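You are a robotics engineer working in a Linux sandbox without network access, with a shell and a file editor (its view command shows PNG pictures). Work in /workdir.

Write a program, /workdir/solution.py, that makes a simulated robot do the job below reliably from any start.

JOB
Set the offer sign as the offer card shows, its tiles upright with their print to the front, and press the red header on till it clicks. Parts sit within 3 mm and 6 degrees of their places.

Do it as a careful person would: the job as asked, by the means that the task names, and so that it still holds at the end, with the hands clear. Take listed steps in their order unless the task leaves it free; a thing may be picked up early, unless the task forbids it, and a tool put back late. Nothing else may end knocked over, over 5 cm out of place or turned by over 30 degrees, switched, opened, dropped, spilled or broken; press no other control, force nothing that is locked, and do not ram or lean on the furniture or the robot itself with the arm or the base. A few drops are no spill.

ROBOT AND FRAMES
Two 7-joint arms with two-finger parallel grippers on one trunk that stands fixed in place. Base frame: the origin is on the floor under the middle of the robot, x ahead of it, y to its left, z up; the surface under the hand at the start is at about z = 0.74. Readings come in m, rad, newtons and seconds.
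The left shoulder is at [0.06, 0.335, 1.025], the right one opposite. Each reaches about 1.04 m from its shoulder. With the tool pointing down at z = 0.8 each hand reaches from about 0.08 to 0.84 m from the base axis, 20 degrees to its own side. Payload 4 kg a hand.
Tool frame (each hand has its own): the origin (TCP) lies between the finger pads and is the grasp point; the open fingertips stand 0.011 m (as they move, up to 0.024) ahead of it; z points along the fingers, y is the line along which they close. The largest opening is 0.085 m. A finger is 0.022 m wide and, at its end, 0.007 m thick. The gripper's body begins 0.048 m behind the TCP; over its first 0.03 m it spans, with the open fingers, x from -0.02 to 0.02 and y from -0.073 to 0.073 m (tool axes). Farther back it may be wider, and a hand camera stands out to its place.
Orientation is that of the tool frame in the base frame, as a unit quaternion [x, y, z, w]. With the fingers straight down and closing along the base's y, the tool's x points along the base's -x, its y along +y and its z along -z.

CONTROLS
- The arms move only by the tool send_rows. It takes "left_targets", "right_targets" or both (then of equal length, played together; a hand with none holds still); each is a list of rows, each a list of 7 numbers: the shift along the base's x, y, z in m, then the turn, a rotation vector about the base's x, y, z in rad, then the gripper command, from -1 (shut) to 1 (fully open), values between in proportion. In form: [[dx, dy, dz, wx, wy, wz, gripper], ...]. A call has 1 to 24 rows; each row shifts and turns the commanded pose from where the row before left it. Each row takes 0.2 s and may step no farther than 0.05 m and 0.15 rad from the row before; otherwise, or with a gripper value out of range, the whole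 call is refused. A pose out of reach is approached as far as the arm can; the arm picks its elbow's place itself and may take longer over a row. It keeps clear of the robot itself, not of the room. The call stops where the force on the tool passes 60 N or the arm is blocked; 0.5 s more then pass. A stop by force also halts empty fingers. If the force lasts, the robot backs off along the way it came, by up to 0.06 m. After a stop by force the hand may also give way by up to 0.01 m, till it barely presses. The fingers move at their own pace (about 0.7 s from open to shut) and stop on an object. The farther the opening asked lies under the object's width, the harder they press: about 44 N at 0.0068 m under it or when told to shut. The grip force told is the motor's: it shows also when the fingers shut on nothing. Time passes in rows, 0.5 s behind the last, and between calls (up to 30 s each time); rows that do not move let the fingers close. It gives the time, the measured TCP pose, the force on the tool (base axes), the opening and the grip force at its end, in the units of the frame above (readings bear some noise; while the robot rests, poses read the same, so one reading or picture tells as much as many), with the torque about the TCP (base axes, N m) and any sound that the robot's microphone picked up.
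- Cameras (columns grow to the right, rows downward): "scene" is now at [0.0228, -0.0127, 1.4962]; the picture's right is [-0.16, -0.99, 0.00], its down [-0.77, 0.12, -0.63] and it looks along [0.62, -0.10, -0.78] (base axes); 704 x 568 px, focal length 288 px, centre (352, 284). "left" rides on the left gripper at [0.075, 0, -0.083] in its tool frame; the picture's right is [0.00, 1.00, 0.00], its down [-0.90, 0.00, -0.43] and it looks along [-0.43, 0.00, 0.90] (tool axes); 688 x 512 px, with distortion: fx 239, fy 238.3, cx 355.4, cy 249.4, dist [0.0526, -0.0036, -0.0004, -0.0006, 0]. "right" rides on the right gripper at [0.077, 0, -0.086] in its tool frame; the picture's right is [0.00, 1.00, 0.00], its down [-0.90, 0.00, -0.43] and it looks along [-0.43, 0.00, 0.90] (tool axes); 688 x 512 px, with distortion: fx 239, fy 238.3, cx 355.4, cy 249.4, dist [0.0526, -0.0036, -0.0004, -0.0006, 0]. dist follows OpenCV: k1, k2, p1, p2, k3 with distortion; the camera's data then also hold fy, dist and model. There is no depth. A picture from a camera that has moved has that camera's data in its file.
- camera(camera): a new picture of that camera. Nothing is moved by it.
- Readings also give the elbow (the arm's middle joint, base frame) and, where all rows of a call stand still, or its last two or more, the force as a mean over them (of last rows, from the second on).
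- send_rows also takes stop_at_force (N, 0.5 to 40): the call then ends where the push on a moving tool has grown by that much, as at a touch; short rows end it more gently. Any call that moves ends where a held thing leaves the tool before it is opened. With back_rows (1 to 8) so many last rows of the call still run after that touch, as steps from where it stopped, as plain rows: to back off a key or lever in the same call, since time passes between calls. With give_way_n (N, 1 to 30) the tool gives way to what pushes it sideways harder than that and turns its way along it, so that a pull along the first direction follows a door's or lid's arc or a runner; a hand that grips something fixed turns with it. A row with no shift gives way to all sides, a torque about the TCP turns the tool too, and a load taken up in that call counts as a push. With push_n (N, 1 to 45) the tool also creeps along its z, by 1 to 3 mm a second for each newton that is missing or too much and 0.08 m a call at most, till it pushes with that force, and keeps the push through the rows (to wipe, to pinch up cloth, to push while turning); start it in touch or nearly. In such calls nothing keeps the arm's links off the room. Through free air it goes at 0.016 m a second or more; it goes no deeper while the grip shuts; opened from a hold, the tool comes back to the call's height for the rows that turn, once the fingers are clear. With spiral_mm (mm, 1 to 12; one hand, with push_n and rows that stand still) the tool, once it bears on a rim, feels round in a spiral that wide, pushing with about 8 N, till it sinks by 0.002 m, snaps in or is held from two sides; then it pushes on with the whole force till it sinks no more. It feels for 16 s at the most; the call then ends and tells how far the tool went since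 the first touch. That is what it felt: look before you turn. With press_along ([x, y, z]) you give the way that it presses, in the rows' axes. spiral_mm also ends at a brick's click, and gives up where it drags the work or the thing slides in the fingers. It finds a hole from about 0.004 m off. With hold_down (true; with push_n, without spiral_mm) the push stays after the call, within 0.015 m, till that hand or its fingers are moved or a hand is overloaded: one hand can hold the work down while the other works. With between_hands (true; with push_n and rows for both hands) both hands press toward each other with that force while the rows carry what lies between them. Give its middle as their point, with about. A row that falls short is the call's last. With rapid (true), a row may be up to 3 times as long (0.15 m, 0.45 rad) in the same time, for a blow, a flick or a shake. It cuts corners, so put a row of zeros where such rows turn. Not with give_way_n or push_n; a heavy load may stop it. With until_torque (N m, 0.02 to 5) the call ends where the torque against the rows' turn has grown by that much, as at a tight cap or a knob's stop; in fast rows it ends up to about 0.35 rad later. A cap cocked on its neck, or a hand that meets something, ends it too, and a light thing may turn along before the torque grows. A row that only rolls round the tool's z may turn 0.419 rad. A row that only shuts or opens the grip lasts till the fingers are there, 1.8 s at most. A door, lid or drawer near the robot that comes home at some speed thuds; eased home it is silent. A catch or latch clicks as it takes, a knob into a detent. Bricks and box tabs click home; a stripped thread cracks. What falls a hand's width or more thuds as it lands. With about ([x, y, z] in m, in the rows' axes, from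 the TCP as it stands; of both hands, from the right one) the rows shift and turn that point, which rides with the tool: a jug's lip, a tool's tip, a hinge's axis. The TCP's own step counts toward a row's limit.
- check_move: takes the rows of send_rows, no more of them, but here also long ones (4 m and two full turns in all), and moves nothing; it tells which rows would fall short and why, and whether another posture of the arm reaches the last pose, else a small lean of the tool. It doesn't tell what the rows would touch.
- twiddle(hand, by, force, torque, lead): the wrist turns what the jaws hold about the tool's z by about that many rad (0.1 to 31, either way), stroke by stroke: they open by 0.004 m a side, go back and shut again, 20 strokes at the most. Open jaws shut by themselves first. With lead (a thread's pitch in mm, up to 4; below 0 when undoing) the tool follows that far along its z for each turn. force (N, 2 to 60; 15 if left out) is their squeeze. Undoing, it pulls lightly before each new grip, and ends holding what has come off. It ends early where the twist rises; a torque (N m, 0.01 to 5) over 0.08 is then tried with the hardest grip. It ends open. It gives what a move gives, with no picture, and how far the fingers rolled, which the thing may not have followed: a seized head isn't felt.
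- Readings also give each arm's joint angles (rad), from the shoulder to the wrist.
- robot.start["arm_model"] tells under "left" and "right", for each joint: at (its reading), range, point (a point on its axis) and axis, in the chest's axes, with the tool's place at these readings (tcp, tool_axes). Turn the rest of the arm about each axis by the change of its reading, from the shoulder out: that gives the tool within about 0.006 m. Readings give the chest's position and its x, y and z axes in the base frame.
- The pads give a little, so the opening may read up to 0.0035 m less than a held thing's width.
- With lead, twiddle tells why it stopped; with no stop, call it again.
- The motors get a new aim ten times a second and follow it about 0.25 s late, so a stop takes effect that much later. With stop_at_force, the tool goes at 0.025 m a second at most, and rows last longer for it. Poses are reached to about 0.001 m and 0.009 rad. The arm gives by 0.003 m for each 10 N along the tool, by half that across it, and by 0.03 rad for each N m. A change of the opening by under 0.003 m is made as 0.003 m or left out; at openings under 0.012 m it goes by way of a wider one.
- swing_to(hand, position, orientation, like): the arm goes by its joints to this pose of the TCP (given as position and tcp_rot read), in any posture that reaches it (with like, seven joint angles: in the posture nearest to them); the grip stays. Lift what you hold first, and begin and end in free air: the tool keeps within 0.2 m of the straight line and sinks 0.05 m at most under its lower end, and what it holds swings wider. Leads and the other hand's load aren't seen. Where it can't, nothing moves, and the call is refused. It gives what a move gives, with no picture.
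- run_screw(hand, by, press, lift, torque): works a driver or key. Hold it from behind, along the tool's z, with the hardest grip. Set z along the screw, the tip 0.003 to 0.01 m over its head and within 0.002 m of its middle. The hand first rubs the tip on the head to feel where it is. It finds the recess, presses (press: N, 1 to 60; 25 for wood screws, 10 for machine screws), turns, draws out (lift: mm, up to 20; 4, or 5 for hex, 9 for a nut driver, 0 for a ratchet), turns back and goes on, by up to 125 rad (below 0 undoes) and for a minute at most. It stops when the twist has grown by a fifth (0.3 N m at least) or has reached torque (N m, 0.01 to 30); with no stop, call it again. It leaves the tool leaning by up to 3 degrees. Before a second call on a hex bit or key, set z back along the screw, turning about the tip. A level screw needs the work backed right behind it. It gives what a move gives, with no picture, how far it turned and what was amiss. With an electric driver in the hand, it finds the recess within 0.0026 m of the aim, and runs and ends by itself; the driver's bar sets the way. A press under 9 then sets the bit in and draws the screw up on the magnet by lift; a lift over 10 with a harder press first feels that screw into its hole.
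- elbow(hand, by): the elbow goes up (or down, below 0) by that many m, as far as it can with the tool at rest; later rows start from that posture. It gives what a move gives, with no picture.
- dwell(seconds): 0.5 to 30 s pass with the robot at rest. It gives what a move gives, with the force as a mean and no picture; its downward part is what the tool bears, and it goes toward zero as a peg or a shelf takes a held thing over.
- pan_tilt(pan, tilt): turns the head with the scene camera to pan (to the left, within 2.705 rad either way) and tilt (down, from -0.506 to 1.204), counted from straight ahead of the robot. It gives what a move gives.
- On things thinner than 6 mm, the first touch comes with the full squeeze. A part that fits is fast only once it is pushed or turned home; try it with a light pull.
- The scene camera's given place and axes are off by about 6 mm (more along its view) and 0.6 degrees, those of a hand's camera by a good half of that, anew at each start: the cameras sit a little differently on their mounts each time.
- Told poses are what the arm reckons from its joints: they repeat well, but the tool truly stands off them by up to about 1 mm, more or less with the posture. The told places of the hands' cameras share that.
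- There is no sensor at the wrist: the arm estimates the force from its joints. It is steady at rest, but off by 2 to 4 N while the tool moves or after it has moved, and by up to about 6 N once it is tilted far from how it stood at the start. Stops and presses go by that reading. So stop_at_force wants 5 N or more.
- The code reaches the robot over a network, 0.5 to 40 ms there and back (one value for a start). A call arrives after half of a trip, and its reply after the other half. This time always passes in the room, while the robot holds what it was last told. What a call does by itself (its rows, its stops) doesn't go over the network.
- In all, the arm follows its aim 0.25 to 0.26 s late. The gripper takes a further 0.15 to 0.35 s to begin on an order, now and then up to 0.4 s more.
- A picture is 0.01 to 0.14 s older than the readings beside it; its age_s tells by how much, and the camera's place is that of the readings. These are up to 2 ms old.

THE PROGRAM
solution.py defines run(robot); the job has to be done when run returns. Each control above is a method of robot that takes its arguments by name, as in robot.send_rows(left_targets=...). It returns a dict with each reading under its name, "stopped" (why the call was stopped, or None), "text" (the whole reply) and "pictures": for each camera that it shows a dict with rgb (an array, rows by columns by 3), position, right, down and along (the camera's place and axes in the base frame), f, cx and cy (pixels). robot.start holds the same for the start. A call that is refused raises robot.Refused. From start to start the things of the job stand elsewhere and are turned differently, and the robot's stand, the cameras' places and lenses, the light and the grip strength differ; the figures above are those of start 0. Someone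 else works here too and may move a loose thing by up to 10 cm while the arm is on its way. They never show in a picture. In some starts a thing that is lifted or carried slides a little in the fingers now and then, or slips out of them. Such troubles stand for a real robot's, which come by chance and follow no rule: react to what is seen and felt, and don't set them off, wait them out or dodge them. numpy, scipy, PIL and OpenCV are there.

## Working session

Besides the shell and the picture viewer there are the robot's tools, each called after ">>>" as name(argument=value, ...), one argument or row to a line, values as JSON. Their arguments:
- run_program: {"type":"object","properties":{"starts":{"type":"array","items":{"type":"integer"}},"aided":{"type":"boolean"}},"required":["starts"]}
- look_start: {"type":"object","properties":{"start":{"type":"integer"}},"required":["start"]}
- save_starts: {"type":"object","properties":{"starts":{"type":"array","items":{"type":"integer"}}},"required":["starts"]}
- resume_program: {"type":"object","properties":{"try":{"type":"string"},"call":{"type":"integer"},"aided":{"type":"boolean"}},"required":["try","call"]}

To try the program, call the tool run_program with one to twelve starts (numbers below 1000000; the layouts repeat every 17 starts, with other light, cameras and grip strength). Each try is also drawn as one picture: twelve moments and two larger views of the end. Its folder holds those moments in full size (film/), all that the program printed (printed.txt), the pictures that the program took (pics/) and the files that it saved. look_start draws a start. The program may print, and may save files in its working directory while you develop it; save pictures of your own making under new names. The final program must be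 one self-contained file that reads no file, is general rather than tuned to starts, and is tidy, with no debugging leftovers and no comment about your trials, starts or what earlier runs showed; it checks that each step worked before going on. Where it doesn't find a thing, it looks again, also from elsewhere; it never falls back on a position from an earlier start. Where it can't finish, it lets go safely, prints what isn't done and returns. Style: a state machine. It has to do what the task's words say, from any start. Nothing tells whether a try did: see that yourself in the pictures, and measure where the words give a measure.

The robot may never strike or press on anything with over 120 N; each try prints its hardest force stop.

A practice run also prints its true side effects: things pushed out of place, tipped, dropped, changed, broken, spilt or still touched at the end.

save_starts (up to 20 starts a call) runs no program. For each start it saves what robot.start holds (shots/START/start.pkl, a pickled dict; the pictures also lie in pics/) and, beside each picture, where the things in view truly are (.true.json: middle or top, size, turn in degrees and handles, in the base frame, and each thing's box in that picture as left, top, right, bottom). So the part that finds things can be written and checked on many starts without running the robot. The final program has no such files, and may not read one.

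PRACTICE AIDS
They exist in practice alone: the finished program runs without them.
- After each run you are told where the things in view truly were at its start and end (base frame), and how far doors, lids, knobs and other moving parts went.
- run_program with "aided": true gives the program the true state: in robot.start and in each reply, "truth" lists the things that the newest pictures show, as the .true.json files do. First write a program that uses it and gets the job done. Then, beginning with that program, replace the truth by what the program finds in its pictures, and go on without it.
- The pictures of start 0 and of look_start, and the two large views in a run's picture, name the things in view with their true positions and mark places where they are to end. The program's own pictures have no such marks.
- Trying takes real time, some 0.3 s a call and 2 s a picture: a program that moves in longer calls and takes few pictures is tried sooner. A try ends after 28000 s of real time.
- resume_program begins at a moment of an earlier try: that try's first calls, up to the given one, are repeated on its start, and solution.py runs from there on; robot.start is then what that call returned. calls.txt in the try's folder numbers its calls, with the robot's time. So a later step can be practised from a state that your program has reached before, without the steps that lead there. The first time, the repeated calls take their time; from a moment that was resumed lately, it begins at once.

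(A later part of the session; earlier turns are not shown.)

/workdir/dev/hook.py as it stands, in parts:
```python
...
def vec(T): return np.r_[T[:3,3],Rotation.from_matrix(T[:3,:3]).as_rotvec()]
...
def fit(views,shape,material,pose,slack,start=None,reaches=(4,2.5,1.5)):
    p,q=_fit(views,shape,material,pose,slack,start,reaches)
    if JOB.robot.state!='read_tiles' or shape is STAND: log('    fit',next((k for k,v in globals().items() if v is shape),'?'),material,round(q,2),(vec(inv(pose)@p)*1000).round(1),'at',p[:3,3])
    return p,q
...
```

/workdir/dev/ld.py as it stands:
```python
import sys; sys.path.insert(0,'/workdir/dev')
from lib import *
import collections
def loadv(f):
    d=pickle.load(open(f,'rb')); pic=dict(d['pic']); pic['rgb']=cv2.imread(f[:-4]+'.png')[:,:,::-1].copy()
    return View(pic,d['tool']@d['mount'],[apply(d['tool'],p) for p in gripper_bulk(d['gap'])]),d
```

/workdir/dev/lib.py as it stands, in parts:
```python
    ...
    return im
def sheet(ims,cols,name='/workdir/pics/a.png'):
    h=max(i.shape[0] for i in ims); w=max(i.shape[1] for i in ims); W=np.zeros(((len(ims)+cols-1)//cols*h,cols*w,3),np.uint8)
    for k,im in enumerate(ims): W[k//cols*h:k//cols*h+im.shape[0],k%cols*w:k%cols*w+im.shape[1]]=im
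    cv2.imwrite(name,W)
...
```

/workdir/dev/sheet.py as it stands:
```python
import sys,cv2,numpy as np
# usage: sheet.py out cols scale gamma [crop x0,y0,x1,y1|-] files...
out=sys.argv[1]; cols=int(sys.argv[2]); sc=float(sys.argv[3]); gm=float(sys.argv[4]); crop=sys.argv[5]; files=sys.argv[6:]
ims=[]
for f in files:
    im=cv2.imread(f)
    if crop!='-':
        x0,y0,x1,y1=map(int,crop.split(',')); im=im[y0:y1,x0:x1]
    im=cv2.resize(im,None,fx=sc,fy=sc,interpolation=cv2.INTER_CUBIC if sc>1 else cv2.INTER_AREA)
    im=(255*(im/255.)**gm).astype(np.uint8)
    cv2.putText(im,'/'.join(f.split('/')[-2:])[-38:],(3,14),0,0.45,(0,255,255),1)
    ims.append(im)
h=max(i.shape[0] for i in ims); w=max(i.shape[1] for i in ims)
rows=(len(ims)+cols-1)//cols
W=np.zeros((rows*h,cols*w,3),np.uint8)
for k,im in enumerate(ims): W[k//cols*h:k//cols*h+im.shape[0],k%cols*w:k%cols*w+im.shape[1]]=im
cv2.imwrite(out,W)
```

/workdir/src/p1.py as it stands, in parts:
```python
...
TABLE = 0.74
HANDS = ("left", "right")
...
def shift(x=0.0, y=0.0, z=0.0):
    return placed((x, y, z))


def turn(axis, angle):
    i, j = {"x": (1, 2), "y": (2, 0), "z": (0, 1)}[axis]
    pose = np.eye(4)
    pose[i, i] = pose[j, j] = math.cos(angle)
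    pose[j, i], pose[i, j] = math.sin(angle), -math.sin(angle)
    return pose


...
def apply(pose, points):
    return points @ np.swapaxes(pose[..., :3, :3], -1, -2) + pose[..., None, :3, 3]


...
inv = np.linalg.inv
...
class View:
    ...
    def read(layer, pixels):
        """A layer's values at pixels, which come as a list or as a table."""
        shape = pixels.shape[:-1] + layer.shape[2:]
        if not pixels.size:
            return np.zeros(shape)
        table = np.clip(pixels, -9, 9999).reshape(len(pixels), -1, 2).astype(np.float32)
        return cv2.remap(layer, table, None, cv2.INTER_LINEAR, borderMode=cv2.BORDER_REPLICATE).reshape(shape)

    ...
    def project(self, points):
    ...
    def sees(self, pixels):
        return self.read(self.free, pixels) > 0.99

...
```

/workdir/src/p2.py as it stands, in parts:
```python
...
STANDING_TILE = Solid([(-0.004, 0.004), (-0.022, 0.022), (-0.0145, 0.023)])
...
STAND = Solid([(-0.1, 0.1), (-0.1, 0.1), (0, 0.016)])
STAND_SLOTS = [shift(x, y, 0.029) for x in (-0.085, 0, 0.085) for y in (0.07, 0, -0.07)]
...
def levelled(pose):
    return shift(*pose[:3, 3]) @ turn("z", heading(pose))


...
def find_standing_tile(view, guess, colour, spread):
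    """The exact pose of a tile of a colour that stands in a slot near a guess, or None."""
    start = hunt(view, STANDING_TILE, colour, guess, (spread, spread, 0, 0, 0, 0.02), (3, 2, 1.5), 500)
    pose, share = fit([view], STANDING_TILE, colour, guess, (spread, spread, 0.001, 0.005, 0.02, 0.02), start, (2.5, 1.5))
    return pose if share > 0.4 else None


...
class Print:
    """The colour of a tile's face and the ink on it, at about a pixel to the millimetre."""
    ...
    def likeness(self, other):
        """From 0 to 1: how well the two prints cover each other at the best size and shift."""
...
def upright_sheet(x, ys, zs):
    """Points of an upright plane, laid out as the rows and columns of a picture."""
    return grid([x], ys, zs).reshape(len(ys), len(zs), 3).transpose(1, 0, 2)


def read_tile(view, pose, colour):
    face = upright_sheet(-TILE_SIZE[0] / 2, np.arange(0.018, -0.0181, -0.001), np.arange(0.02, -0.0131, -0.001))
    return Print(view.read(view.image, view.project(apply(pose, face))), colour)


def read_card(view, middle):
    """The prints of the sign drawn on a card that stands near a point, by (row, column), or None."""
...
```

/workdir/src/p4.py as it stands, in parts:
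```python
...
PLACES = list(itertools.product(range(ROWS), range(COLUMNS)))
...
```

>>> run_program(
  starts=[1,2,3,4],
)

```text
start 1: the program ran to its end; ended at 526 s after 362 calls; force stops 0; side effects: none; picture: runs/010_start1/film.png
truly, at the start (base frame, m): letter n tile middle [0.5, 0.3, 0.769], turned -114.0 degrees; figure seven tile middle [0.472, 0.236, 0.769], turned -114.0 degrees; letter s tile middle [0.443, 0.172, 0.769], turned -114.0 degrees; stroke tile middle [0.578, 0.265, 0.769], turned -114.0 degrees; letter d tile middle [0.521, 0.138, 0.769], turned -114.0 degrees; letter l tile middle [0.655, 0.231, 0.769], turned -114.0 degrees; letter p tile middle [0.568, -0.312, 0.769], turned -65.0 degrees; letter y tile middle [0.598, -0.376, 0.769], turned -65.0 degrees; rupee tile middle [0.627, -0.439, 0.769], turned -65.0 degrees; letter i tile middle [0.645, -0.276, 0.769], turned -65.0 degrees; figure nine tile middle [0.675, -0.34, 0.769], turned -65.0 degrees; letter o tile middle [0.704, -0.403, 0.769], turned -65.0 degrees; red sign header middle [0.525, -0.063, 0.759], turned -105.0 degrees; figure six tile middle [0.549, 0.201, 0.769], turned -114.0 degrees; tile stand middle [0.549, 0.201, 0.748], turned -114.0 degrees
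truly, at the end (base frame, m): letter n tile middle [0.67, -0.034, 0.831], turned -90.0 degrees; figure seven tile middle [0.671, -0.034, 0.785], turned -90.0 degrees; letter s tile middle [0.67, -0.137, 0.877], turned -90.0 degrees; stroke tile middle [0.67, -0.136, 0.785], turned -90.0 degrees; letter d tile middle [0.67, 0.017, 0.877], turned -90.0 degrees; letter l tile middle [0.67, -0.035, 0.877], turned -90.0 degrees; letter p tile middle [0.67, -0.086, 0.877], turned -90.0 degrees; letter y tile middle [0.67, -0.137, 0.831], turned -91.0 degrees; rupee tile middle [0.67, 0.017, 0.785], turned -90.0 degrees; letter i tile middle [0.669, -0.086, 0.831], turned -90.0 degrees; figure nine tile middle [0.669, -0.086, 0.785], turned -90.0 degrees; letter o tile middle [0.669, 0.017, 0.831], turned -90.0 degrees; red sign header middle [0.67, -0.06, 0.925], turned -90.0 degrees; figure six tile middle [0.549, 0.201, 0.769], turned -114.0 degrees; tile stand middle [0.549, 0.201, 0.748], turned -114.0 degrees; tile stand middle [0.675, -0.34, 0.748], turned -65.0 degrees
Not done: the step 'press_header' keeps failing; 0 tiles are missing and the header isn't on.
t 526.1 calls 362 cpu 15 #261 press_header: snap; again press_header/0; again press_header/0; again press_header/0; again press_header/0; again press_header/0

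start 2: the program ran to its end; ended at 243 s after 118 calls; force stops 0; side effects: none; picture: runs/010_start2/film.png
truly, at the start (base frame, m): letter n tile middle [0.553, 0.241, 0.769], turned -72.0 degrees; figure seven tile middle [0.574, 0.174, 0.769], turned -72.0 degrees; letter s tile middle [0.596, 0.108, 0.769], turned -72.0 degrees; stroke tile middle [0.633, 0.267, 0.769], turned -72.0 degrees; letter d tile middle [0.677, 0.134, 0.769], turned -72.0 degrees; letter l tile middle [0.714, 0.293, 0.769], turned -72.0 degrees; letter p tile middle [0.478, -0.258, 0.769], turned -85.0 degrees; letter y tile middle [0.484, -0.328, 0.769], turned -85.0 degrees; rupee tile middle [0.491, -0.398, 0.769], turned -85.0 degrees; letter i tile middle [0.563, -0.25, 0.769], turned -85.0 degrees; figure nine tile middle [0.569, -0.32, 0.769], turned -85.0 degrees; letter o tile middle [0.576, -0.39, 0.769], turned -85.0 degrees; red sign header middle [0.608, -0.063, 0.759], turned -103.0 degrees; tile stand middle [0.569, -0.32, 0.748], turned -85.0 degrees
truly, at the end (base frame, m): letter n tile middle [0.553, 0.241, 0.769], turned -72.0 degrees; figure seven tile middle [0.72, -0.034, 0.785], turned -90.0 degrees; letter s tile middle [0.595, 0.108, 0.769], turned -72.0 degrees; stroke tile middle [0.634, 0.267, 0.769], turned -72.0 degrees; letter d tile middle [0.676, 0.134, 0.769], turned -72.0 degrees; letter l tile middle [0.714, 0.293, 0.769], turned -72.0 degrees; letter p tile middle [0.478, -0.258, 0.769], turned -85.0 degrees; letter y tile middle [0.484, -0.328, 0.769], turned -85.0 degrees; rupee tile middle [0.72, 0.017, 0.785], turned -91.0 degrees; letter i tile middle [0.563, -0.25, 0.769], turned -85.0 degrees; figure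 nine tile middle [0.569, -0.32, 0.769], turned -85.0 degrees; letter o tile middle [0.576, -0.39, 0.769], turned -85.0 degrees; red sign header middle [0.608, -0.063, 0.759], turned -103.0 degrees; tile stand middle [0.569, -0.32, 0.748], turned -85.0 degrees; figure six tile middle [0.655, 0.201, 0.769], turned -72.0 degrees; figure one tile middle [0.654, -0.312, 0.769], turned -85.0 degrees
Not done: the step 'pick_tile' keeps failing; 10 tiles are missing and the header isn't on.
t 243.4 calls 118 cpu 8 again pick_tile/10; again find_stand/10; again pick_tile/10; again find_stand/10; again pick_tile/10; again find_stand/10; again pick_tile/10; again find_stand/10; again pick_tile/10; again find_stand/10

start 3: the program ran to its end; ended at 305 s after 122 calls; force stops 0; side effects: none; picture: runs/010_start3/film.png
truly, at the start (base frame, m): letter n tile middle [0.449, 0.27, 0.769], turned -77.0 degrees; figure seven tile middle [0.465, 0.201, 0.769], turned -77.0 degrees; letter s tile middle [0.481, 0.133, 0.769], turned -77.0 degrees; stroke tile middle [0.532, 0.289, 0.769], turned -77.0 degrees; letter d tile middle [0.563, 0.153, 0.769], turned -77.0 degrees; letter l tile middle [0.614, 0.308, 0.769], turned -77.0 degrees; letter p tile middle [0.536, -0.26, 0.769], turned -106.0 degrees; letter y tile middle [0.517, -0.327, 0.769], turned -106.0 degrees; rupee tile middle [0.498, -0.394, 0.769], turned -106.0 degrees; letter i tile middle [0.617, -0.283, 0.769], turned -106.0 degrees; figure nine tile middle [0.598, -0.35, 0.769], turned -106.0 degrees; letter o tile middle [0.579, -0.418, 0.769], turned -106.0 degrees; red sign header middle [0.557, -0.093, 0.759], turned -78.0 degrees; figure six tile middle [0.547, 0.221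, 0.769], turned -77.0 degrees; tile stand middle [0.547, 0.221, 0.748], turned -77.0 degrees
truly, at the end (base frame, m): letter n tile middle [0.449, 0.27, 0.769], turned -77.0 degrees; figure seven tile middle [0.465, 0.201, 0.769], turned -77.0 degrees; letter s tile middle [0.481, 0.133, 0.769], turned -77.0 degrees; stroke tile middle [0.532, 0.289, 0.769], turned -77.0 degrees; letter d tile middle [0.563, 0.153, 0.769], turned -77.0 degrees; letter l tile middle [0.614, 0.308, 0.769], turned -77.0 degrees; letter p tile middle [0.536, -0.26, 0.769], turned -106.0 degrees; letter y tile middle [0.517, -0.327, 0.769], turned -106.0 degrees; rupee tile middle [0.498, -0.394, 0.769], turned -106.0 degrees; letter i tile middle [0.617, -0.283, 0.769], turned -106.0 degrees; figure nine tile middle [0.598, -0.35, 0.769], turned -106.0 degrees; letter o tile middle [0.579, -0.418, 0.769], turned -106.0 degrees; red sign header middle [0.557, -0.093, 0.759], turned -78.0 degrees; figure six tile middle [0.547, 0.221, 0.769], turned -77.0 degrees; tile stand middle [0.547, 0.221, 0.748], turned -77.0 degrees; tile stand middle [0.598, -0.35, 0.748], turned -106.0 degrees
Not done: the step 'read_tiles' keeps failing; 12 tiles are missing and the header isn't on.
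t 305.4 calls 122 cpu 12 again read_tiles/12; again read_tiles/12; again read_tiles/12; again read_tiles/12; again read_tiles/12

start 4: the program ran to its end; ended at 293 s after 194 calls; force stops 0; side effects: none; picture: runs/010_start4/film.png
truly, at the start (base frame, m): letter n tile middle [0.581, 0.329, 0.769], turned -98.0 degrees; figure seven tile middle [0.571, 0.26, 0.769], turned -98.0 degrees; letter s tile middle [0.562, 0.19, 0.769], turned -98.0 degrees; stroke tile middle [0.665, 0.317, 0.769], turned -98.0 degrees; letter d tile middle [0.646, 0.179, 0.769], turned -98.0 degrees; letter l tile middle [0.749, 0.306, 0.769], turned -98.0 degrees; letter p tile middle [0.593, -0.231, 0.769], turned -81.0 degrees; letter y tile middle [0.604, -0.3, 0.769], turned -81.0 degrees; rupee tile middle [0.614, -0.37, 0.769], turned -81.0 degrees; letter i tile middle [0.677, -0.218, 0.769], turned -81.0 degrees; figure nine tile middle [0.688, -0.287, 0.769], turned -81.0 degrees; letter o tile middle [0.698, -0.357, 0.769], turned -81.0 degrees; red sign header middle [0.493, -0.023, 0.759], turned -125.0 degrees; figure six tile middle [0.656, 0.248, 0.769], turned -98.0 degrees; tile stand middle [0.656, 0.248, 0.748], turned -98.0 degrees
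truly, at the end (base frame, m): letter n tile middle [0.671, 0.016, 0.831], turned -90.0 degrees; figure seven tile middle [0.67, 0.016, 0.785], turned -90.0 degrees; letter s tile middle [0.562, 0.19, 0.769], turned -98.0 degrees; stroke tile middle [0.67, -0.087, 0.785], turned -90.0 degrees; letter d tile middle [0.646, 0.179, 0.769], turned -98.0 degrees; letter l tile middle [0.749, 0.306, 0.769], turned -98.0 degrees; letter p tile middle [0.593, -0.231, 0.769], turned -81.0 degrees; letter y tile middle [0.604, -0.3, 0.769], turned -81.0 degrees; rupee tile middle [0.67, 0.067, 0.785], turned -90.0 degrees; letter i tile middle [0.677, -0.218, 0.769], turned -81.0 degrees; figure nine tile middle [0.67, -0.035, 0.785], turned -90.0 degrees; letter o tile middle [0.67, 0.067, 0.831], turned -90.0 degrees; red sign header middle [0.493, -0.023, 0.759], turned -125.0 degrees; figure six tile middle [0.656, 0.248, 0.769], turned -98.0 degrees; tile stand middle [0.656, 0.248, 0.748], turned -98.0 degrees; tile stand middle [0.688, -0.287, 0.748], turned -81.0 degrees
Not done: the step 'pick_tile' keeps failing; 6 tiles are missing and the header isn't on.
t 292.8 calls 194 cpu 13 #43 insert_tile: the force on the tool ; again pick_tile/6; again find_stand/6; again pick_tile/6; again find_stand/6; again pick_tile/6; again find_stand/6; again pick_tile/6; again find_stand/6; again pick_tile/6; again find_stand/6
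```

```bash
cd /workdir && grep -B3 -A3 "#261" runs/010_start1/log.txt | cut -c1-200; for s in 2 4; do echo; tail -22 runs/010_start$s/log.txt | head -16 | cut -c1-200; done; echo; grep "look\|fit" runs/010_start3/log.txt | head -14 | cut -c1-160
```

```text
  #259 send_rows {'right_targets': 2} t 415.2 ('r', [0.6703, -0.0618, 0.9839], 'F', [-1.1, 0.7, -0.3], 'gap', 0.0556, 'elb', [0.38, -0.29, 1.3])  
STATE press_header after call 259 t 415.2 open 0
  #260 send_rows {'right_targets': 1} t 416.4 ('r', [0.6707, -0.0615, 0.9896], 'F', [-1.1, 1.2, 0.3], 'gap', 0.0, 'elb', [0.38, -0.29, 1.3])  
  #261 swing_to {} t 422.7 ('r', [0.6674, -0.0597, 0.9911], 'F', [0.7, 1.6, 1.8], 'gap', 0.0, 'elb', [0.24, -0.19, 1.38])  snap
  #262 send_rows {'right_targets': 2} t 423.6 ('r', [0.6674, -0.0598, 0.9906], 'F', [0.6, 1.7, 1.8], 'gap', 0.0, 'elb', [0.24, -0.19, 1.38])  
  #263 send_rows {'right_targets': 7, 'stop_at_force': 8} t 425.5 ('r', [0.6672, -0.0605, 0.9707], 'F', [-1.7, 2.3, 7.4], 'gap', 0.0, 'elb', [0.24, -0.18, 1.37])  
  #264 send_rows {'right_targets': 1} t 426.3 ('r', [0.6671, -0.0605, 0.9706], 'F', [-3.1, 1.5, 11.2], 'gap', 0.0, 'elb', [0.24, -0.18, 1.37])  

  #105 swing_to {} t 218.3 ('r', [0.44, -0.3206, 1.05], 'F', [2.7, 0.6, 1.5], 'gap', 0.0627, 'elb', [0.02, -0.26, 1.44])  
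  #106 send_rows {'right_targets': 2} t 219.3 ('r', [0.4399, -0.3205, 1.0499], 'F', [2.7, 0.6, 1.4], 'gap', 0.0627, 'elb', [0.02, -0.26, 1.44])  
  #107 look v107_find_stand_r
    fit STAND wood 0.89 [ 0.7  0.2 -1.6  0.3  0.9 -2.4] at [ 0.5703 -0.3194  0.7384]
STATE pick_tile after call 107 t 219.3 open 10
  #108 swing_to {} t 225.1 ('r', [0.5651, -0.3196, 0.99], 'F', [1.4, 0.4, -0.6], 'gap', 0.0627, 'elb', [0.15, -0.3, 1.44])  
  #109 send_rows {'right_targets': 5} t 227.0 ('r', [0.5651, -0.3195, 0.8446], 'F', [2.1, -0.7, 1.5], 'gap', 0.0627, 'elb', [0.27, -0.41, 1.38])  
  #110 look v110_pick_tile_r
    fit STAND wood 0.81 [-1.5 -0.5 -1.6  0.1  0.6 -0.1] at [ 0.5689 -0.32    0.7384]
    fit STANDING_TILE yellow 0.4 [ 2.1  0.8 -0.  -0.1  3.2 -1.8] at [ 0.5709 -0.319   0.769 ]
  #111 send_rows {'right_targets': 6, 'stop_at_force': 10} t 229.7 ('r', [0.5651, -0.3194, 0.7937], 'F', [3.7, 0.3, 0.3], 'gap', 0.0627, 'elb', [0.32, -0.45, 1.33])  
  #112 look v112_pick_tile_r
    fit STANDING_TILE yellow 0.37 [-1.2 -2.5 -0.   0.   1.4  2.2] at [ 0.57   -0.3217  0.769 ]
STATE find_stand after call 112 t 229.7 open 10
  #113 send_rows {'right_targets': 5} t 231.8 ('r', [0.5655, -0.319, 0.9906], 'F', [2.6, 0.9, 0.3], 'gap', 0.0627, 'elb', [0.15, -0.3, 1.43])  
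  #114 swing_to {} t 237.4 ('r', [0.4392, -0.3195, 1.05], 'F', [2.6, 0.7, -0.3], 'gap', 0.0627, 'elb', [0.02, -0.25, 1.44])  

    fit STANDING_TILE white 0.33 [ 1.  -0.6  0.1 -0.1 -8.8 -0.9] at [0.7486 0.3052 0.7691]
STATE find_stand after call 181 t 276.5 open 6
  #182 send_rows {'left_targets': 4} t 277.9 ('l', [0.7455, 0.3064, 0.99], 'F', [-0.1, -1.8, 0.3], 'gap', 0.0616, 'elb', [0.33, 0.33, 1.35])  
  #183 swing_to {} t 280.4 ('l', [0.524, 0.2483, 1.0499], 'F', [-0.1, -2.1, 0.8], 'gap', 0.0616, 'elb', [0.11, 0.32, 1.44])  
  #184 send_rows {'left_targets': 2} t 281.3 ('l', [0.5241, 0.2483, 1.0498], 'F', [0.0, -1.9, 0.8], 'gap', 0.0616, 'elb', [0.11, 0.32, 1.44])  
  #185 look v185_find_stand_l
    fit STAND wood 0.91 [  1.7   0.2  -2.    0.2   1.6 -16.7] at [0.6568 0.2479 0.738 ]
STATE pick_tile after call 185 t 281.3 open 6
  #186 swing_to {} t 284.0 ('l', [0.7463, 0.306, 0.9898], 'F', [-1.7, -2.1, 0.7], 'gap', 0.0616, 'elb', [0.33, 0.33, 1.35])  
  #187 send_rows {'left_targets': 5} t 285.6 ('l', [0.7465, 0.3062, 0.8447], 'F', [-1.4, -2.0, 0.8], 'gap', 0.0616, 'elb', [0.37, 0.34, 1.31])  
  #188 look v188_pick_tile_l
    fit STAND wood 0.7 [-2.2 -0.3 -2.9  2.4  2.5 -0.6] at [0.6545 0.2479 0.7371]
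    fit STANDING_TILE white 0.31 [  0.3   0.5  -0.   -0.  -15.9  -3.2] at [0.7487 0.3061 0.769 ]
STATE find_stand after call 188 t 285.6 open 6
  #189 send_rows {'left_targets': 4} t 287.1 ('l', [0.746, 0.3061, 0.9901], 'F', [-1.8, -1.8, 0.5], 'gap', 0.0616, 'elb', [0.33, 0.33, 1.35])  
  #190 swing_to {} t 289.5 ('l', [0.5245, 0.2481, 1.0504], 'F', [-0.4, -1.3, 0.5], 'gap', 0.0616, 'elb', [0.11, 0.32, 1.44])  

    fit ? black 0.8 [-1.7  1.9  0.9  1.4 -0.9 -7.8] at [-0.0017  0.0019  0.0009]
    fit ? black 0.88 [-3.3  0.3 -6.5 -2.4 -3.   2.8] at [-0.0033  0.0003 -0.0065]
  #8 look v008_survey_r
    fit FRAME dark 0.98 [ 0.7 -0.3 -0.3  1.   0.7  2. ] at [ 0.67   -0.0597  0.7397]
  #13 look v013_read_offer_l
  #17 look v017_read_tiles_l
    fit STAND wood 0.88 [ 0.4 -0.4 -2.2  0.5  1.7 -6.6] at [0.5482 0.222  0.7378]
  #20 look v020_read_tiles_l
  #26 look v026_read_tiles_r
    fit STAND wood 0.87 [-3.7  0.5 -1.6 -0.2  0.2  6.9] at [ 0.5988 -0.3498  0.7384]
  #29 look v029_read_tiles_r
  #35 look v035_read_tiles_l
    fit STAND wood 0.88 [  0.4  -0.6  -2.   -0.5   1.6 -13.9] at [0.5486 0.2215 0.738 ]
  #38 look v038_read_tiles_l
```

```bash
cd /workdir && cat > dev/d6.py <<'EOF'
from ld import *
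def cardof(d):
    out={}
    for k,v in d['job']['card'].items():
        p=Print.__new__(Print); p.__dict__.update(v); out[k]=p
    return out
NAMES={'left':{0:'N',1:'7',2:'S',3:'/',4:'6',5:'D',6:'L'},'right':{0:'P',1:'Y',2:'R',3:'I',4:'9',5:'O',7:'1'}}
CARD=dict(zip(PLACES,'R79/ONLYDIPS'))
rows=[]
for run in sys.argv[1:]:
    fs=sorted(glob.glob(f'runs/{run}/v*read_tiles*.pkl')); prints={}
    fc=sorted(glob.glob(f'runs/{run}/v*read_offer*.pkl'))[-1]; v,d=loadv(fc); F=d['job']['frame']
    card=read_card(v,np.array([F[0,3]+.22,F[1,3]+.3,TABLE+.13]))
    for h in HANDS:
        f=[f for f in fs if f.endswith(h[0]+'.pkl')][1]; v,d=loadv(f); stand=d['job']['stands'][h]
        for slot,colour in itertools.product(range(9),('white','yellow')):
            pose=find_standing_tile(v,stand@STAND_SLOTS[slot],colour,.01)
            if pose is not None: prints[NAMES[h].get(slot,'?%d'%slot)+('' if (NAMES[h].get(slot,'?') in 'R79/61')==(colour=='yellow') else '!')]=read_tile(v,pose,colour)
    L=np.array([[t.likeness(card[p]) for t in prints.values()] for p in PLACES]); names=list(prints)
    print(run,''.join(names),' '.join(f"{CARD[p]}:{L[i,names.index(CARD[p])] if CARD[p] in names else 0:.2f}/{max((L[i,j],n) for j,n in enumerate(names) if n!=CARD[p])[1]}{max(L[i,j] for j,n in enumerate(names) if n!=CARD[p]):.2f}" for i,p in enumerate(PLACES)))
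    def cell(p):
        c=np.zeros((50,50),np.float32); c[:p.ink.shape[0],:p.ink.shape[1]]=p.ink; return c
    rows+= [np.hstack([cell(card[p]) for p in PLACES]+[np.zeros((50,100))]),np.hstack([cell(prints[n]) if n in prints else np.zeros((50,50)) for n in 'R79/ONLYDIPS61'])]
cv2.imwrite('pics/a.png',cv2.resize(255-255*np.vstack(rows),None,fx=2,fy=2))
EOF
python3 dev/d6.py 009_start0 010_start1 010_start2 010_start3 010_start4
```

```text
009_start0 N7S/6DLPYRI9O1 R:0.91/60.62 7:0.97/10.62 9:0.97/60.80 /:0.96/70.68 O:0.96/D0.84 N:0.95/D0.71 L:0.97/I0.83 Y:0.94/N0.61 D:0.96/O0.92 I:0.99/L0.85 P:0.93/D0.78 S:0.95/D0.75
010_start1 N7S/6DLPYRI9O1 R:0.91/60.60 7:0.94/10.61 9:0.98/60.80 /:0.96/70.67 O:0.97/D0.83 N:0.94/D0.70 L:0.84/I0.84 Y:0.96/N0.61 D:0.94/O0.91 I:0.98/L0.99 P:0.96/D0.76 S:0.92/D0.75
010_start2 N7S/6DLPYRI9O1 R:0.90/60.60 7:0.96/10.63 9:0.96/60.81 /:0.97/70.67 O:0.95/D0.84 N:0.94/D0.70 L:0.98/I0.83 Y:0.94/N0.60 D:0.97/O0.91 I:0.99/L0.85 P:0.93/D0.77 S:0.95/D0.75
010_start3 N7S/6DLPYRI9O1 R:0.92/60.58 7:0.97/10.64 9:0.95/60.81 /:0.97/70.68 O:0.95/D0.85 N:0.96/D0.70 L:0.97/I0.82 Y:0.93/N0.61 D:0.00/Y0.00 I:0.94/L0.83 P:0.92/D0.76 S:0.94/D0.75
010_start4 N7S/6DLPYRI9O1 R:0.91/60.60 7:0.95/10.63 9:0.96/60.81 /:0.96/70.68 O:0.97/D0.83 N:0.96/D0.69 L:0.97/I0.82 Y:0.97/N0.61 D:0.94/O0.92 I:0.97/L0.83 P:0.95/D0.76 S:0.93/D0.75[ WARN:0@10.644] global loadsave.cpp:1063 imwrite_ Unsupported depth image for selected encoder is fallbacked to CV_8U.
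```

View /workdir/pics/a.png

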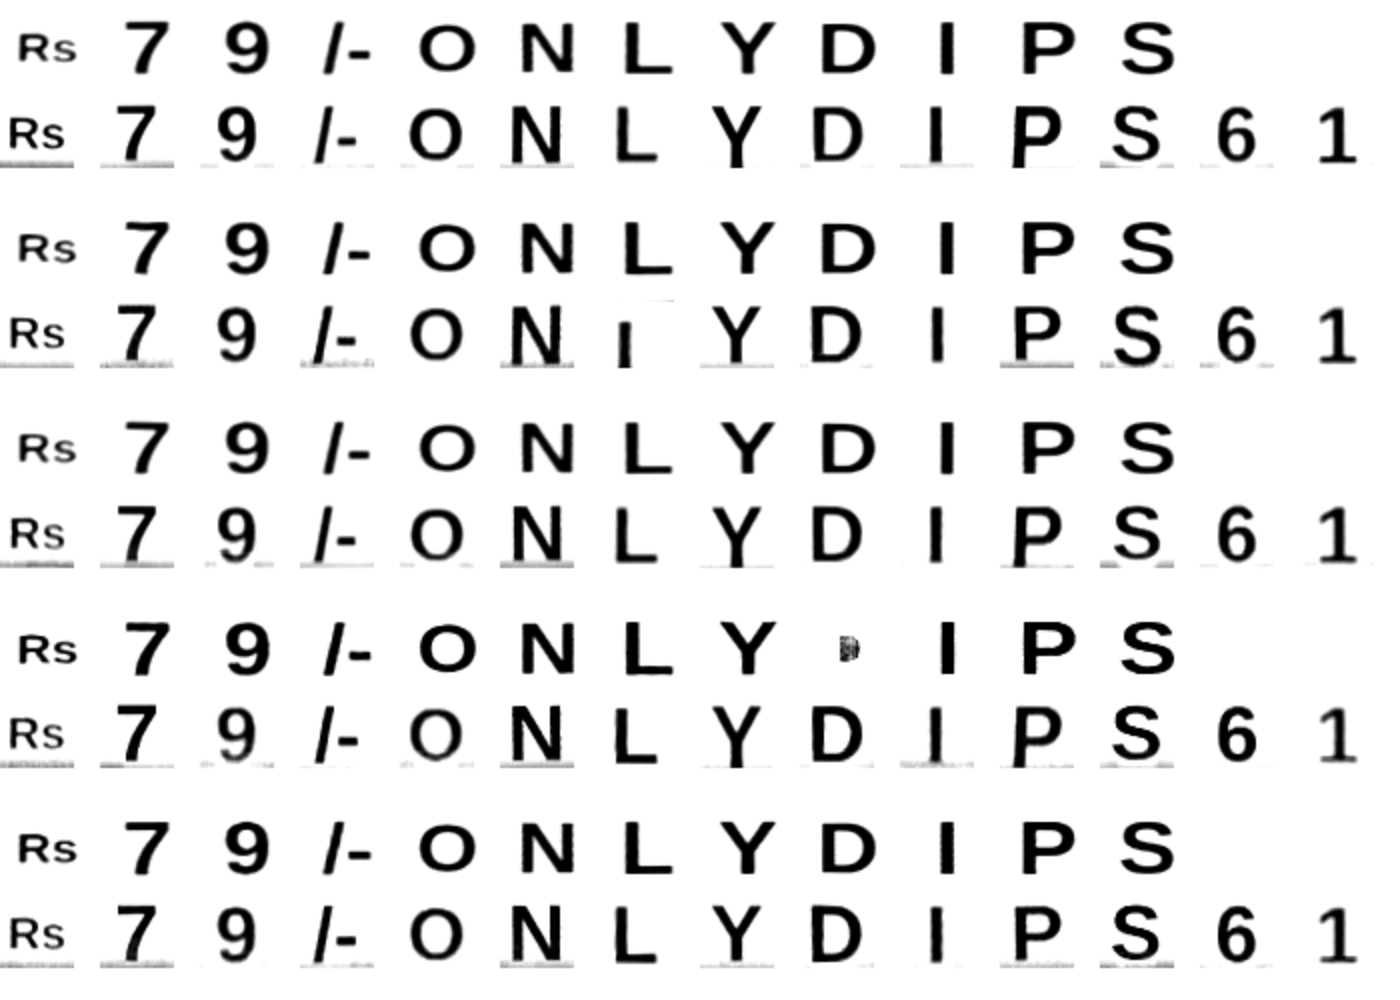

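```bash
cd /workdir && python3 dev/sheet.py pics/b.png 2 1.2 0.8 - runs/010_start1/v020*.png runs/010_start3/v020*.png runs/010_start2/v110*.png runs/010_start4/v188*.png
```

```text
(no output)
```

View /workdir/pics/b.png

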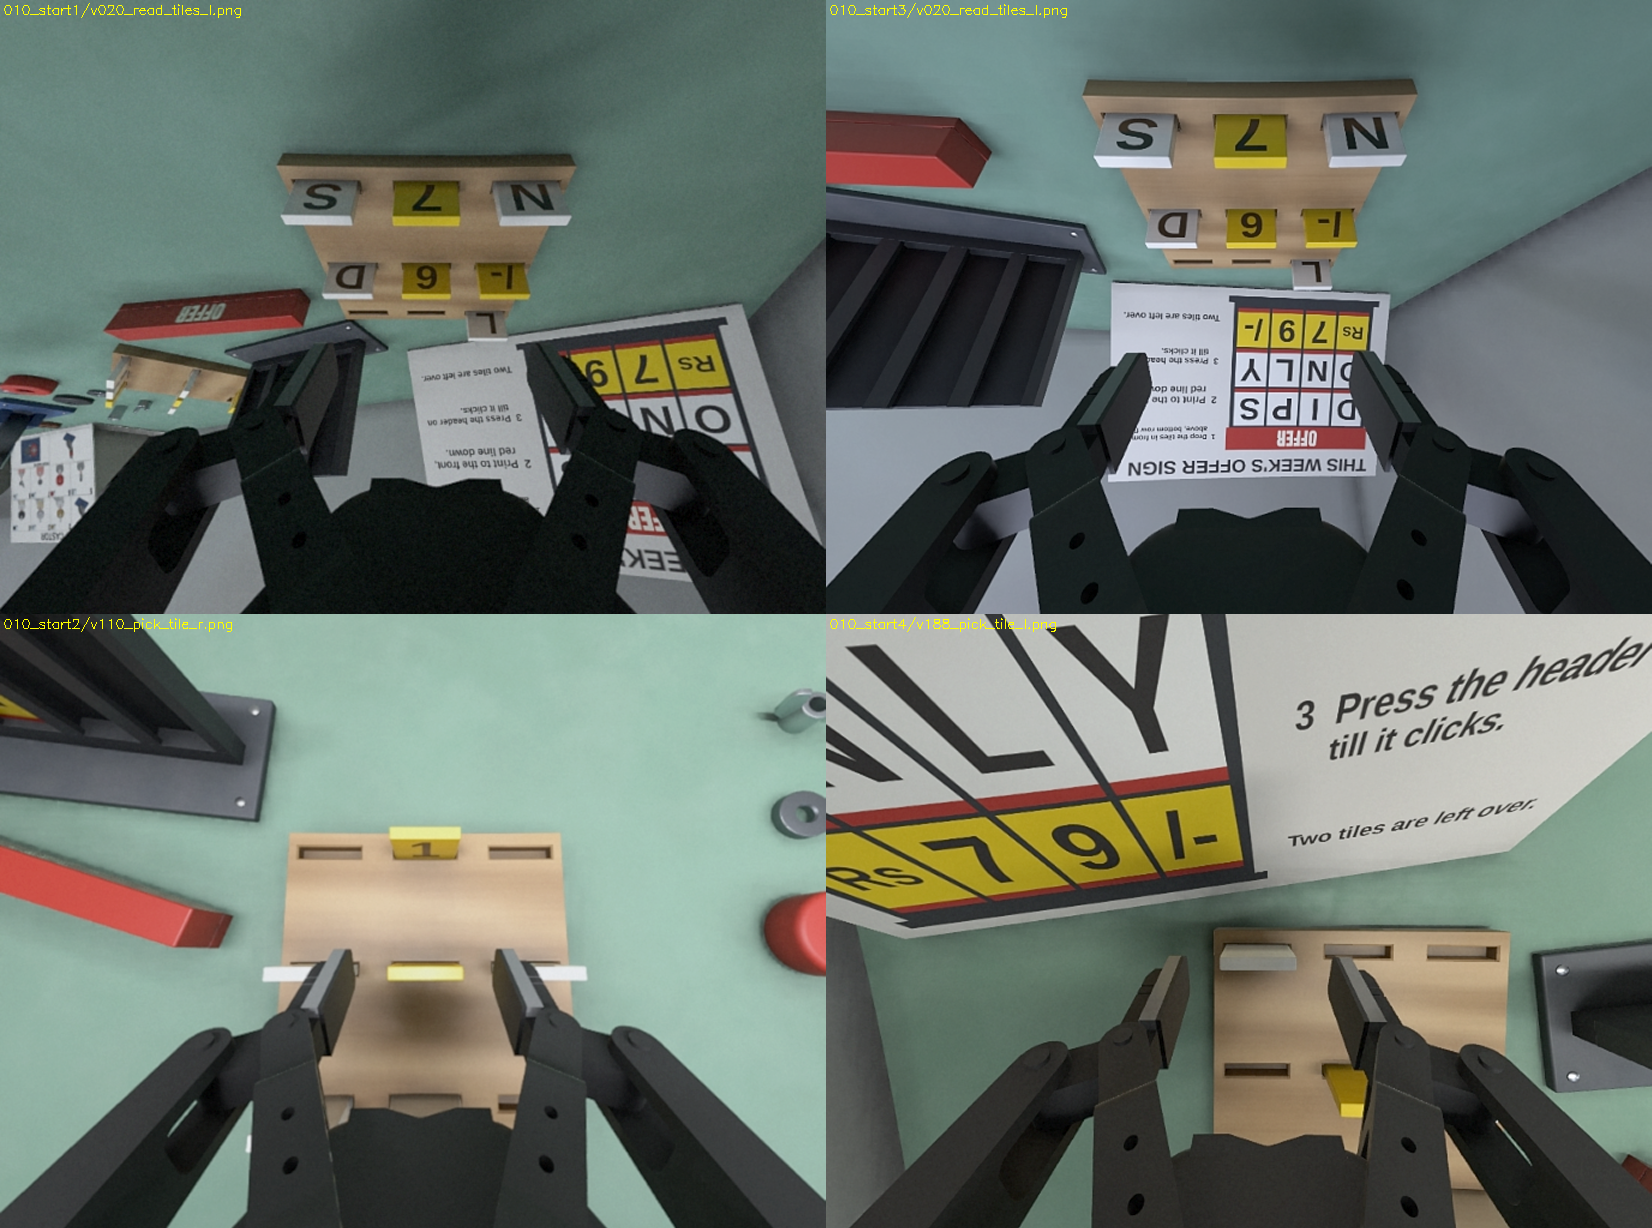

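```bash
cd /workdir && cat > dev/d7.py <<'EOF'
from ld import *
rng=np.random.default_rng(0); R=[]
for f in sorted(glob.glob('runs/0[01][09]_start*/v*pick_tile*.pkl')):
    v,d=loadv(f); j=d['job']; hand,slot=j['sources'][j['open_places'][0]]; low=d['tool'][2,3]<.82
    st,q=fit([v],STAND,'wood',j['stands'][hand],(0.005, 0.005, 0.0015, 0.005, 0.005, 0.03))
    g=levelled(st); g[2,3]=TABLE; g=(j['stands'][hand] if low else g)@STAND_SLOTS[slot]
    t,q2=fit([v],STANDING_TILE,'any',g,(.002,.002,.001,.004,.01,.01),reaches=(5,3,2,1.5))
    bad=[]
    for k in range(4):
        a=rng.uniform(0,6.28); r=rng.uniform(.012,.1); s=shift(r*math.cos(a),r*math.sin(a))
        bad.append((fit([v],STAND,'wood',s@j['stands'][hand],(0.005, 0.005, 0.0015, 0.005, 0.005, 0.03))[1],fit([v],STANDING_TILE,'any',s@g,(.002,.002,.001,.004,.01,.01),reaches=(5,3,2,1.5))[1]))
    R.append(np.r_[low,q,q2,vec(inv(g)@t)[[0,1,2,4]]*1000,np.max(bad,0)])
R=np.array(R)
for low in (0,1):
    r=R[R[:,0]==low]; print('low',low,len(r),'stand share, tile share, dx dy dz pitch, bad stand, bad tile'); print(np.percentile(r[:,1:],[0,5,25,50,75,95,100],axis=0).round(2))
EOF
python3 dev/d7.py; grep -h "'l'," runs/0[01][09]*/log.txt | sed "s/.*'elb', \[\([^]]*\)\].*/\1/" | awk -F, '{if($2>m)m=$2} END{print "max left elbow y",m}'
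cat > dev/d8.py <<'EOF'
from ld import *
v,d=loadv(sorted(glob.glob('runs/010_start3/v*read_offer*.pkl'))[-1]); F=d['job']['frame']; middle=np.array([F[0,3]+.22,F[1,3]+.3,TABLE+.13])
x, y, z = middle - v.pose[:3, 3]
facing = shift(*middle) @ turn("z", math.atan2(y, x)) @ turn("y", math.atan2(-z, math.hypot(x, y)))
pixels = v.project(apply(facing, upright_sheet(0, np.arange(0.4, -0.4, -0.001), np.arange(0.3, -0.3, -0.001))))
col=v.read(v.image,pixels); green=col[...,1]*v.sees(pixels)
m=ndimage.binary_opening(green > .7 * ndimage.maximum_filter(green, 21), iterations=1)
cv2.imwrite('pics/a.png',np.hstack([col[...,::-1],np.dstack([m*255]*3)]).astype(np.uint8)[100:520])
EOF
python3 dev/d8.py
```

```text
low 0 44 stand share, tile share, dx dy dz pitch, bad stand, bad tile
[[  0.66   0.63  -1.16  -0.77  -1.29 -32.4    0.     0.02]
 [  0.7    0.8   -0.96  -0.58  -1.21 -26.05   0.     0.15]
 [  0.8    0.96  -0.31  -0.18  -1.11  -3.36   0.05   0.36]
 [  0.84   1.     0.04   0.01  -0.82   1.64   0.18   0.42]
 [  0.89   1.     0.42   0.13  -0.65   6.94   0.31   0.53]
 [  1.     1.     1.11   0.52   0.1   39.88   0.54   0.66]
 [  1.     1.     2.83   0.6    0.22  40.73   0.72   0.94]]
low 1 38 stand share, tile share, dx dy dz pitch, bad stand, bad tile
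[[  0.5    0.45  -2.09  -3.2   -2.92 -40.31   0.     0.  ]
 [  0.57   0.5   -1.69  -1.35  -2.47 -38.29   0.01   0.15]
 [  0.77   0.83  -1.02  -0.53  -2.08  -6.65   0.05   0.28]
 [  0.8    0.92  -0.1   -0.14  -1.8   -1.21   0.19   0.37]
 [  0.86   0.96   0.54   0.3   -1.37  15.21   0.33   0.46]
 [  0.93   1.     1.01   1.92   0.72  50.81   0.57   0.6 ]
 [  1.     1.     1.97   2.09   1.38  51.6    0.79   0.76]]
max left elbow y  0.51
```

View /workdir/pics/a.png

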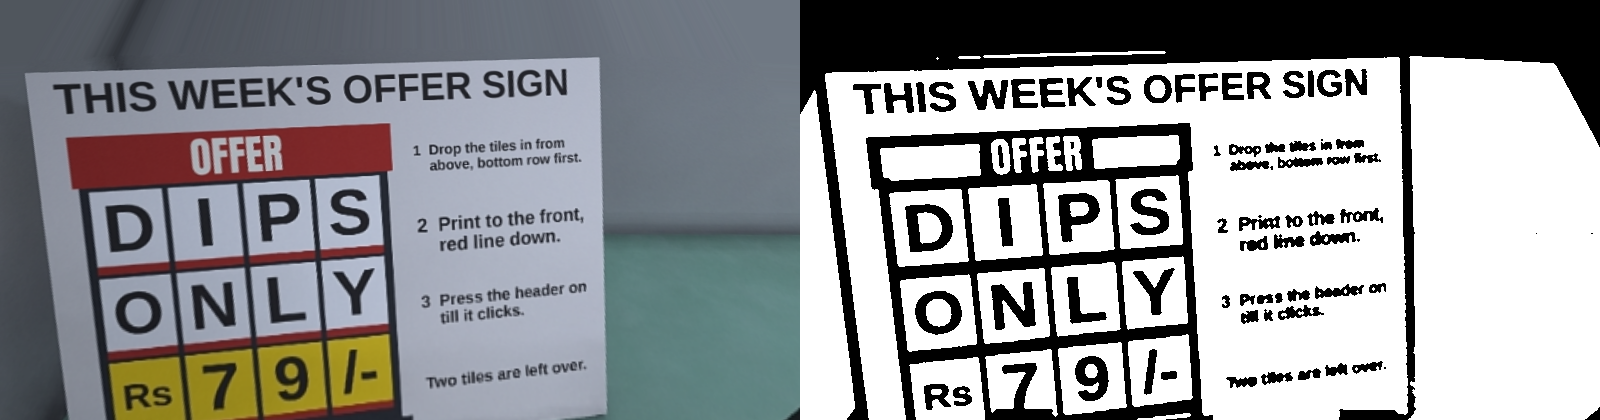

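```bash
cd /workdir && for r in runs/009_start0 runs/010_start*; do echo $r; grep "'l'," $r/log.txt | awk '{s=$0; sub(/.*elb., \[/,"",s); split(s,a,","); if (a[2]+0>0.375) print}' | cut -c1-170 | head -5; done; python3 - <<'EOF'
import sys; sys.path.insert(0,'/workdir/dev')
from ld import *
for s in range(17):
    th={}
    for f in glob.glob(f'shots/{s}/pics/*.true.json'):
        for t in json.load(open(f))['things']: th[t['name']+(('L' if t['centre'][1]>-.1 else 'R') if 'stand' in t['name'] else '')]=t
    g=lambda n:(th[n]['centre'][:2],th[n]['yaw']+90,th[n]['tilt']) if n in th else None
    print(s,g('tile standL'),g('tile standR'),g('red sign header'))
EOF
python3 dev/fr_all.py 2>&1 | tail -18 | cut -c1-100
```

```text
runs/009_start0
runs/010_start1
  #86 send_rows {'left_targets': 5} t 161.2 ('l', [0.5736, 0.2675, 0.8446], 'F', [0.3, 1.8, -0.2], 'gap', 0.0616, 'elb', [0.28, 0.43, 1.37])  
  #88 send_rows {'left_targets': 6, 'stop_at_force': 10} t 163.9 ('l', [0.5736, 0.2672, 0.7943], 'F', [0.3, 2.9, 2.4], 'gap', 0.0616, 'elb', [0.32, 0.47, 1.32])  
  #90 send_rows {'left_targets': 1} t 165.8 ('l', [0.5733, 0.2669, 0.7942], 'F', [0.3, 2.8, 2.3], 'gap', 0.044, 'elb', [0.32, 0.47, 1.32])  
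  #91 send_rows {'left_targets': 4} t 167.2 ('l', [0.5729, 0.2669, 0.8195], 'F', [0.1, 2.3, 1.8], 'gap', 0.044, 'elb', [0.3, 0.45, 1.35])  
  #124 send_rows {'left_targets': 6, 'stop_at_force': 10} t 217.2 ('l', [0.4964, 0.3009, 0.7942], 'F', [2.9, 1.4, 2.1], 'gap', 0.0616, 'elb', [0.29, 0.4, 1.37])  
runs/010_start2
runs/010_start3
runs/010_start4
  #132 send_rows {'left_targets': 5} t 210.2 ('l', [0.5759, 0.3295, 0.8447], 'F', [-2.4, -1.8, 2.1], 'gap', 0.0616, 'elb', [0.27, 0.46, 1.37])  
  #134 send_rows {'left_targets': 6, 'stop_at_force': 10} t 212.9 ('l', [0.5757, 0.3294, 0.7929], 'F', [-2.6, -2.0, 3.0], 'gap', 0.0616, 'elb', [0.31, 0.51, 1.31])  
  #136 send_rows {'left_targets': 1} t 214.7 ('l', [0.5757, 0.3294, 0.7932], 'F', [-2.5, -2.0, 3.1], 'gap', 0.044, 'elb', [0.31, 0.51, 1.31])  
  #137 send_rows {'left_targets': 4} t 216.0 ('l', [0.5755, 0.3294, 0.8186], 'F', [-2.2, -2.6, -0.9], 'gap', 0.044, 'elb', [0.29, 0.49, 1.34])  
0 ([0.642, 0.192], 25.0, 0) ([0.605, -0.386], -24.0, 0) ([0.505, -0.072], 27.0, 0)
1 ([0.549, 0.201], -24.0, 0) None ([0.525, -0.063], -15.0, 0)
2 None ([0.569, -0.32], 5.0, 0) ([0.608, -0.063], -13.0, 0)
3 ([0.547, 0.221], 13.0, 0) None ([0.557, -0.093], 12.0, 0)
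4 ([0.656, 0.248], -8.0, 0) None ([0.493, -0.023], -35.0, 0)
5 ([0.611, 0.193], -7.0, 0) None ([0.606, -0.107], -44.0, 90)
6 None None ([0.538, 0.025], 22.0, 0)
7 ([0.601, 0.245], -10.0, 0) ([0.649, -0.305], 34.0, 0) ([0.563, -0.013], -7.0, 0)
8 ([0.658, 0.208], 1.0, 0) ([0.537, -0.323], -19.0, 0) ([0.541, -0.057], 3.0, 0)
9 None None ([0.557, -0.078], 18.0, 0)
10 ([0.559, 0.207], 31.0, 0) None ([0.496, -0.066], 39.0, 90)
11 ([0.539, 0.206], 27.0, 0) None ([0.555, -0.092], 12.0, 0)
12 None None ([0.595, 0.058], -4.0, 0)
13 ([0.526, 0.243], 13.0, 0) None ([0.508, -0.032], -46.0, 90)
14 None None ([0.501, -0.036], 1.0, 0)
15 None None ([0.542, 0.014], -9.0, 0)
16 None None ([0.518, -0.061], 14.0, 0)
0 [ 0.669 -0.102] -0.9 0.43 plane dist L,R [0.616, 0.605]
1 [ 0.662 -0.038] -0.6 0.46 plane dist L,R [0.606, 0.598]
2 [ 0.722 -0.056] 0.7 0.43 plane dist L,R [0.658, 0.666]
3 [ 0.69  -0.072] -1.3 0.46 plane dist L,R [0.639, 0.623]
4 [ 0.668 -0.015] 0.7 0.48 plane dist L,R [0.603, 0.612]
5 [ 0.787 -0.061] -0.6 0.47 plane dist L,R [0.731, 0.724]
6 [0.684 0.057] -1.0 0.44 plane dist L,R [0.629, 0.617]
7 [0.736 0.005] 0.0 0.46 plane dist L,R [0.675, 0.676]
8 [ 0.679 -0.059] 0.9 0.47 plane dist L,R [0.613, 0.623]
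9 [ 0.723 -0.107] 1.0 0.38 plane dist L,R [0.655, 0.667]
10 [ 0.666 -0.061] -0.1 0.48 plane dist L,R [0.606, 0.605]
11 [ 0.681 -0.06 ] 0.7 0.46 plane dist L,R [0.616, 0.624]
12 [0.731 0.039] 0.2 0.47 plane dist L,R [0.671, 0.673]
13 [ 0.663 -0.006] -1.0 0.43 plane dist L,R [0.609, 0.597]
14 [ 0.673 -0.048] -1.5 0.37 plane dist L,R [0.623, 0.605]
15 [ 0.702 -0.011] 0.2 0.45 plane dist L,R [0.641, 0.643]
16 [ 0.679 -0.058] 0.6 0.49 plane dist L,R [0.614, 0.622]
```

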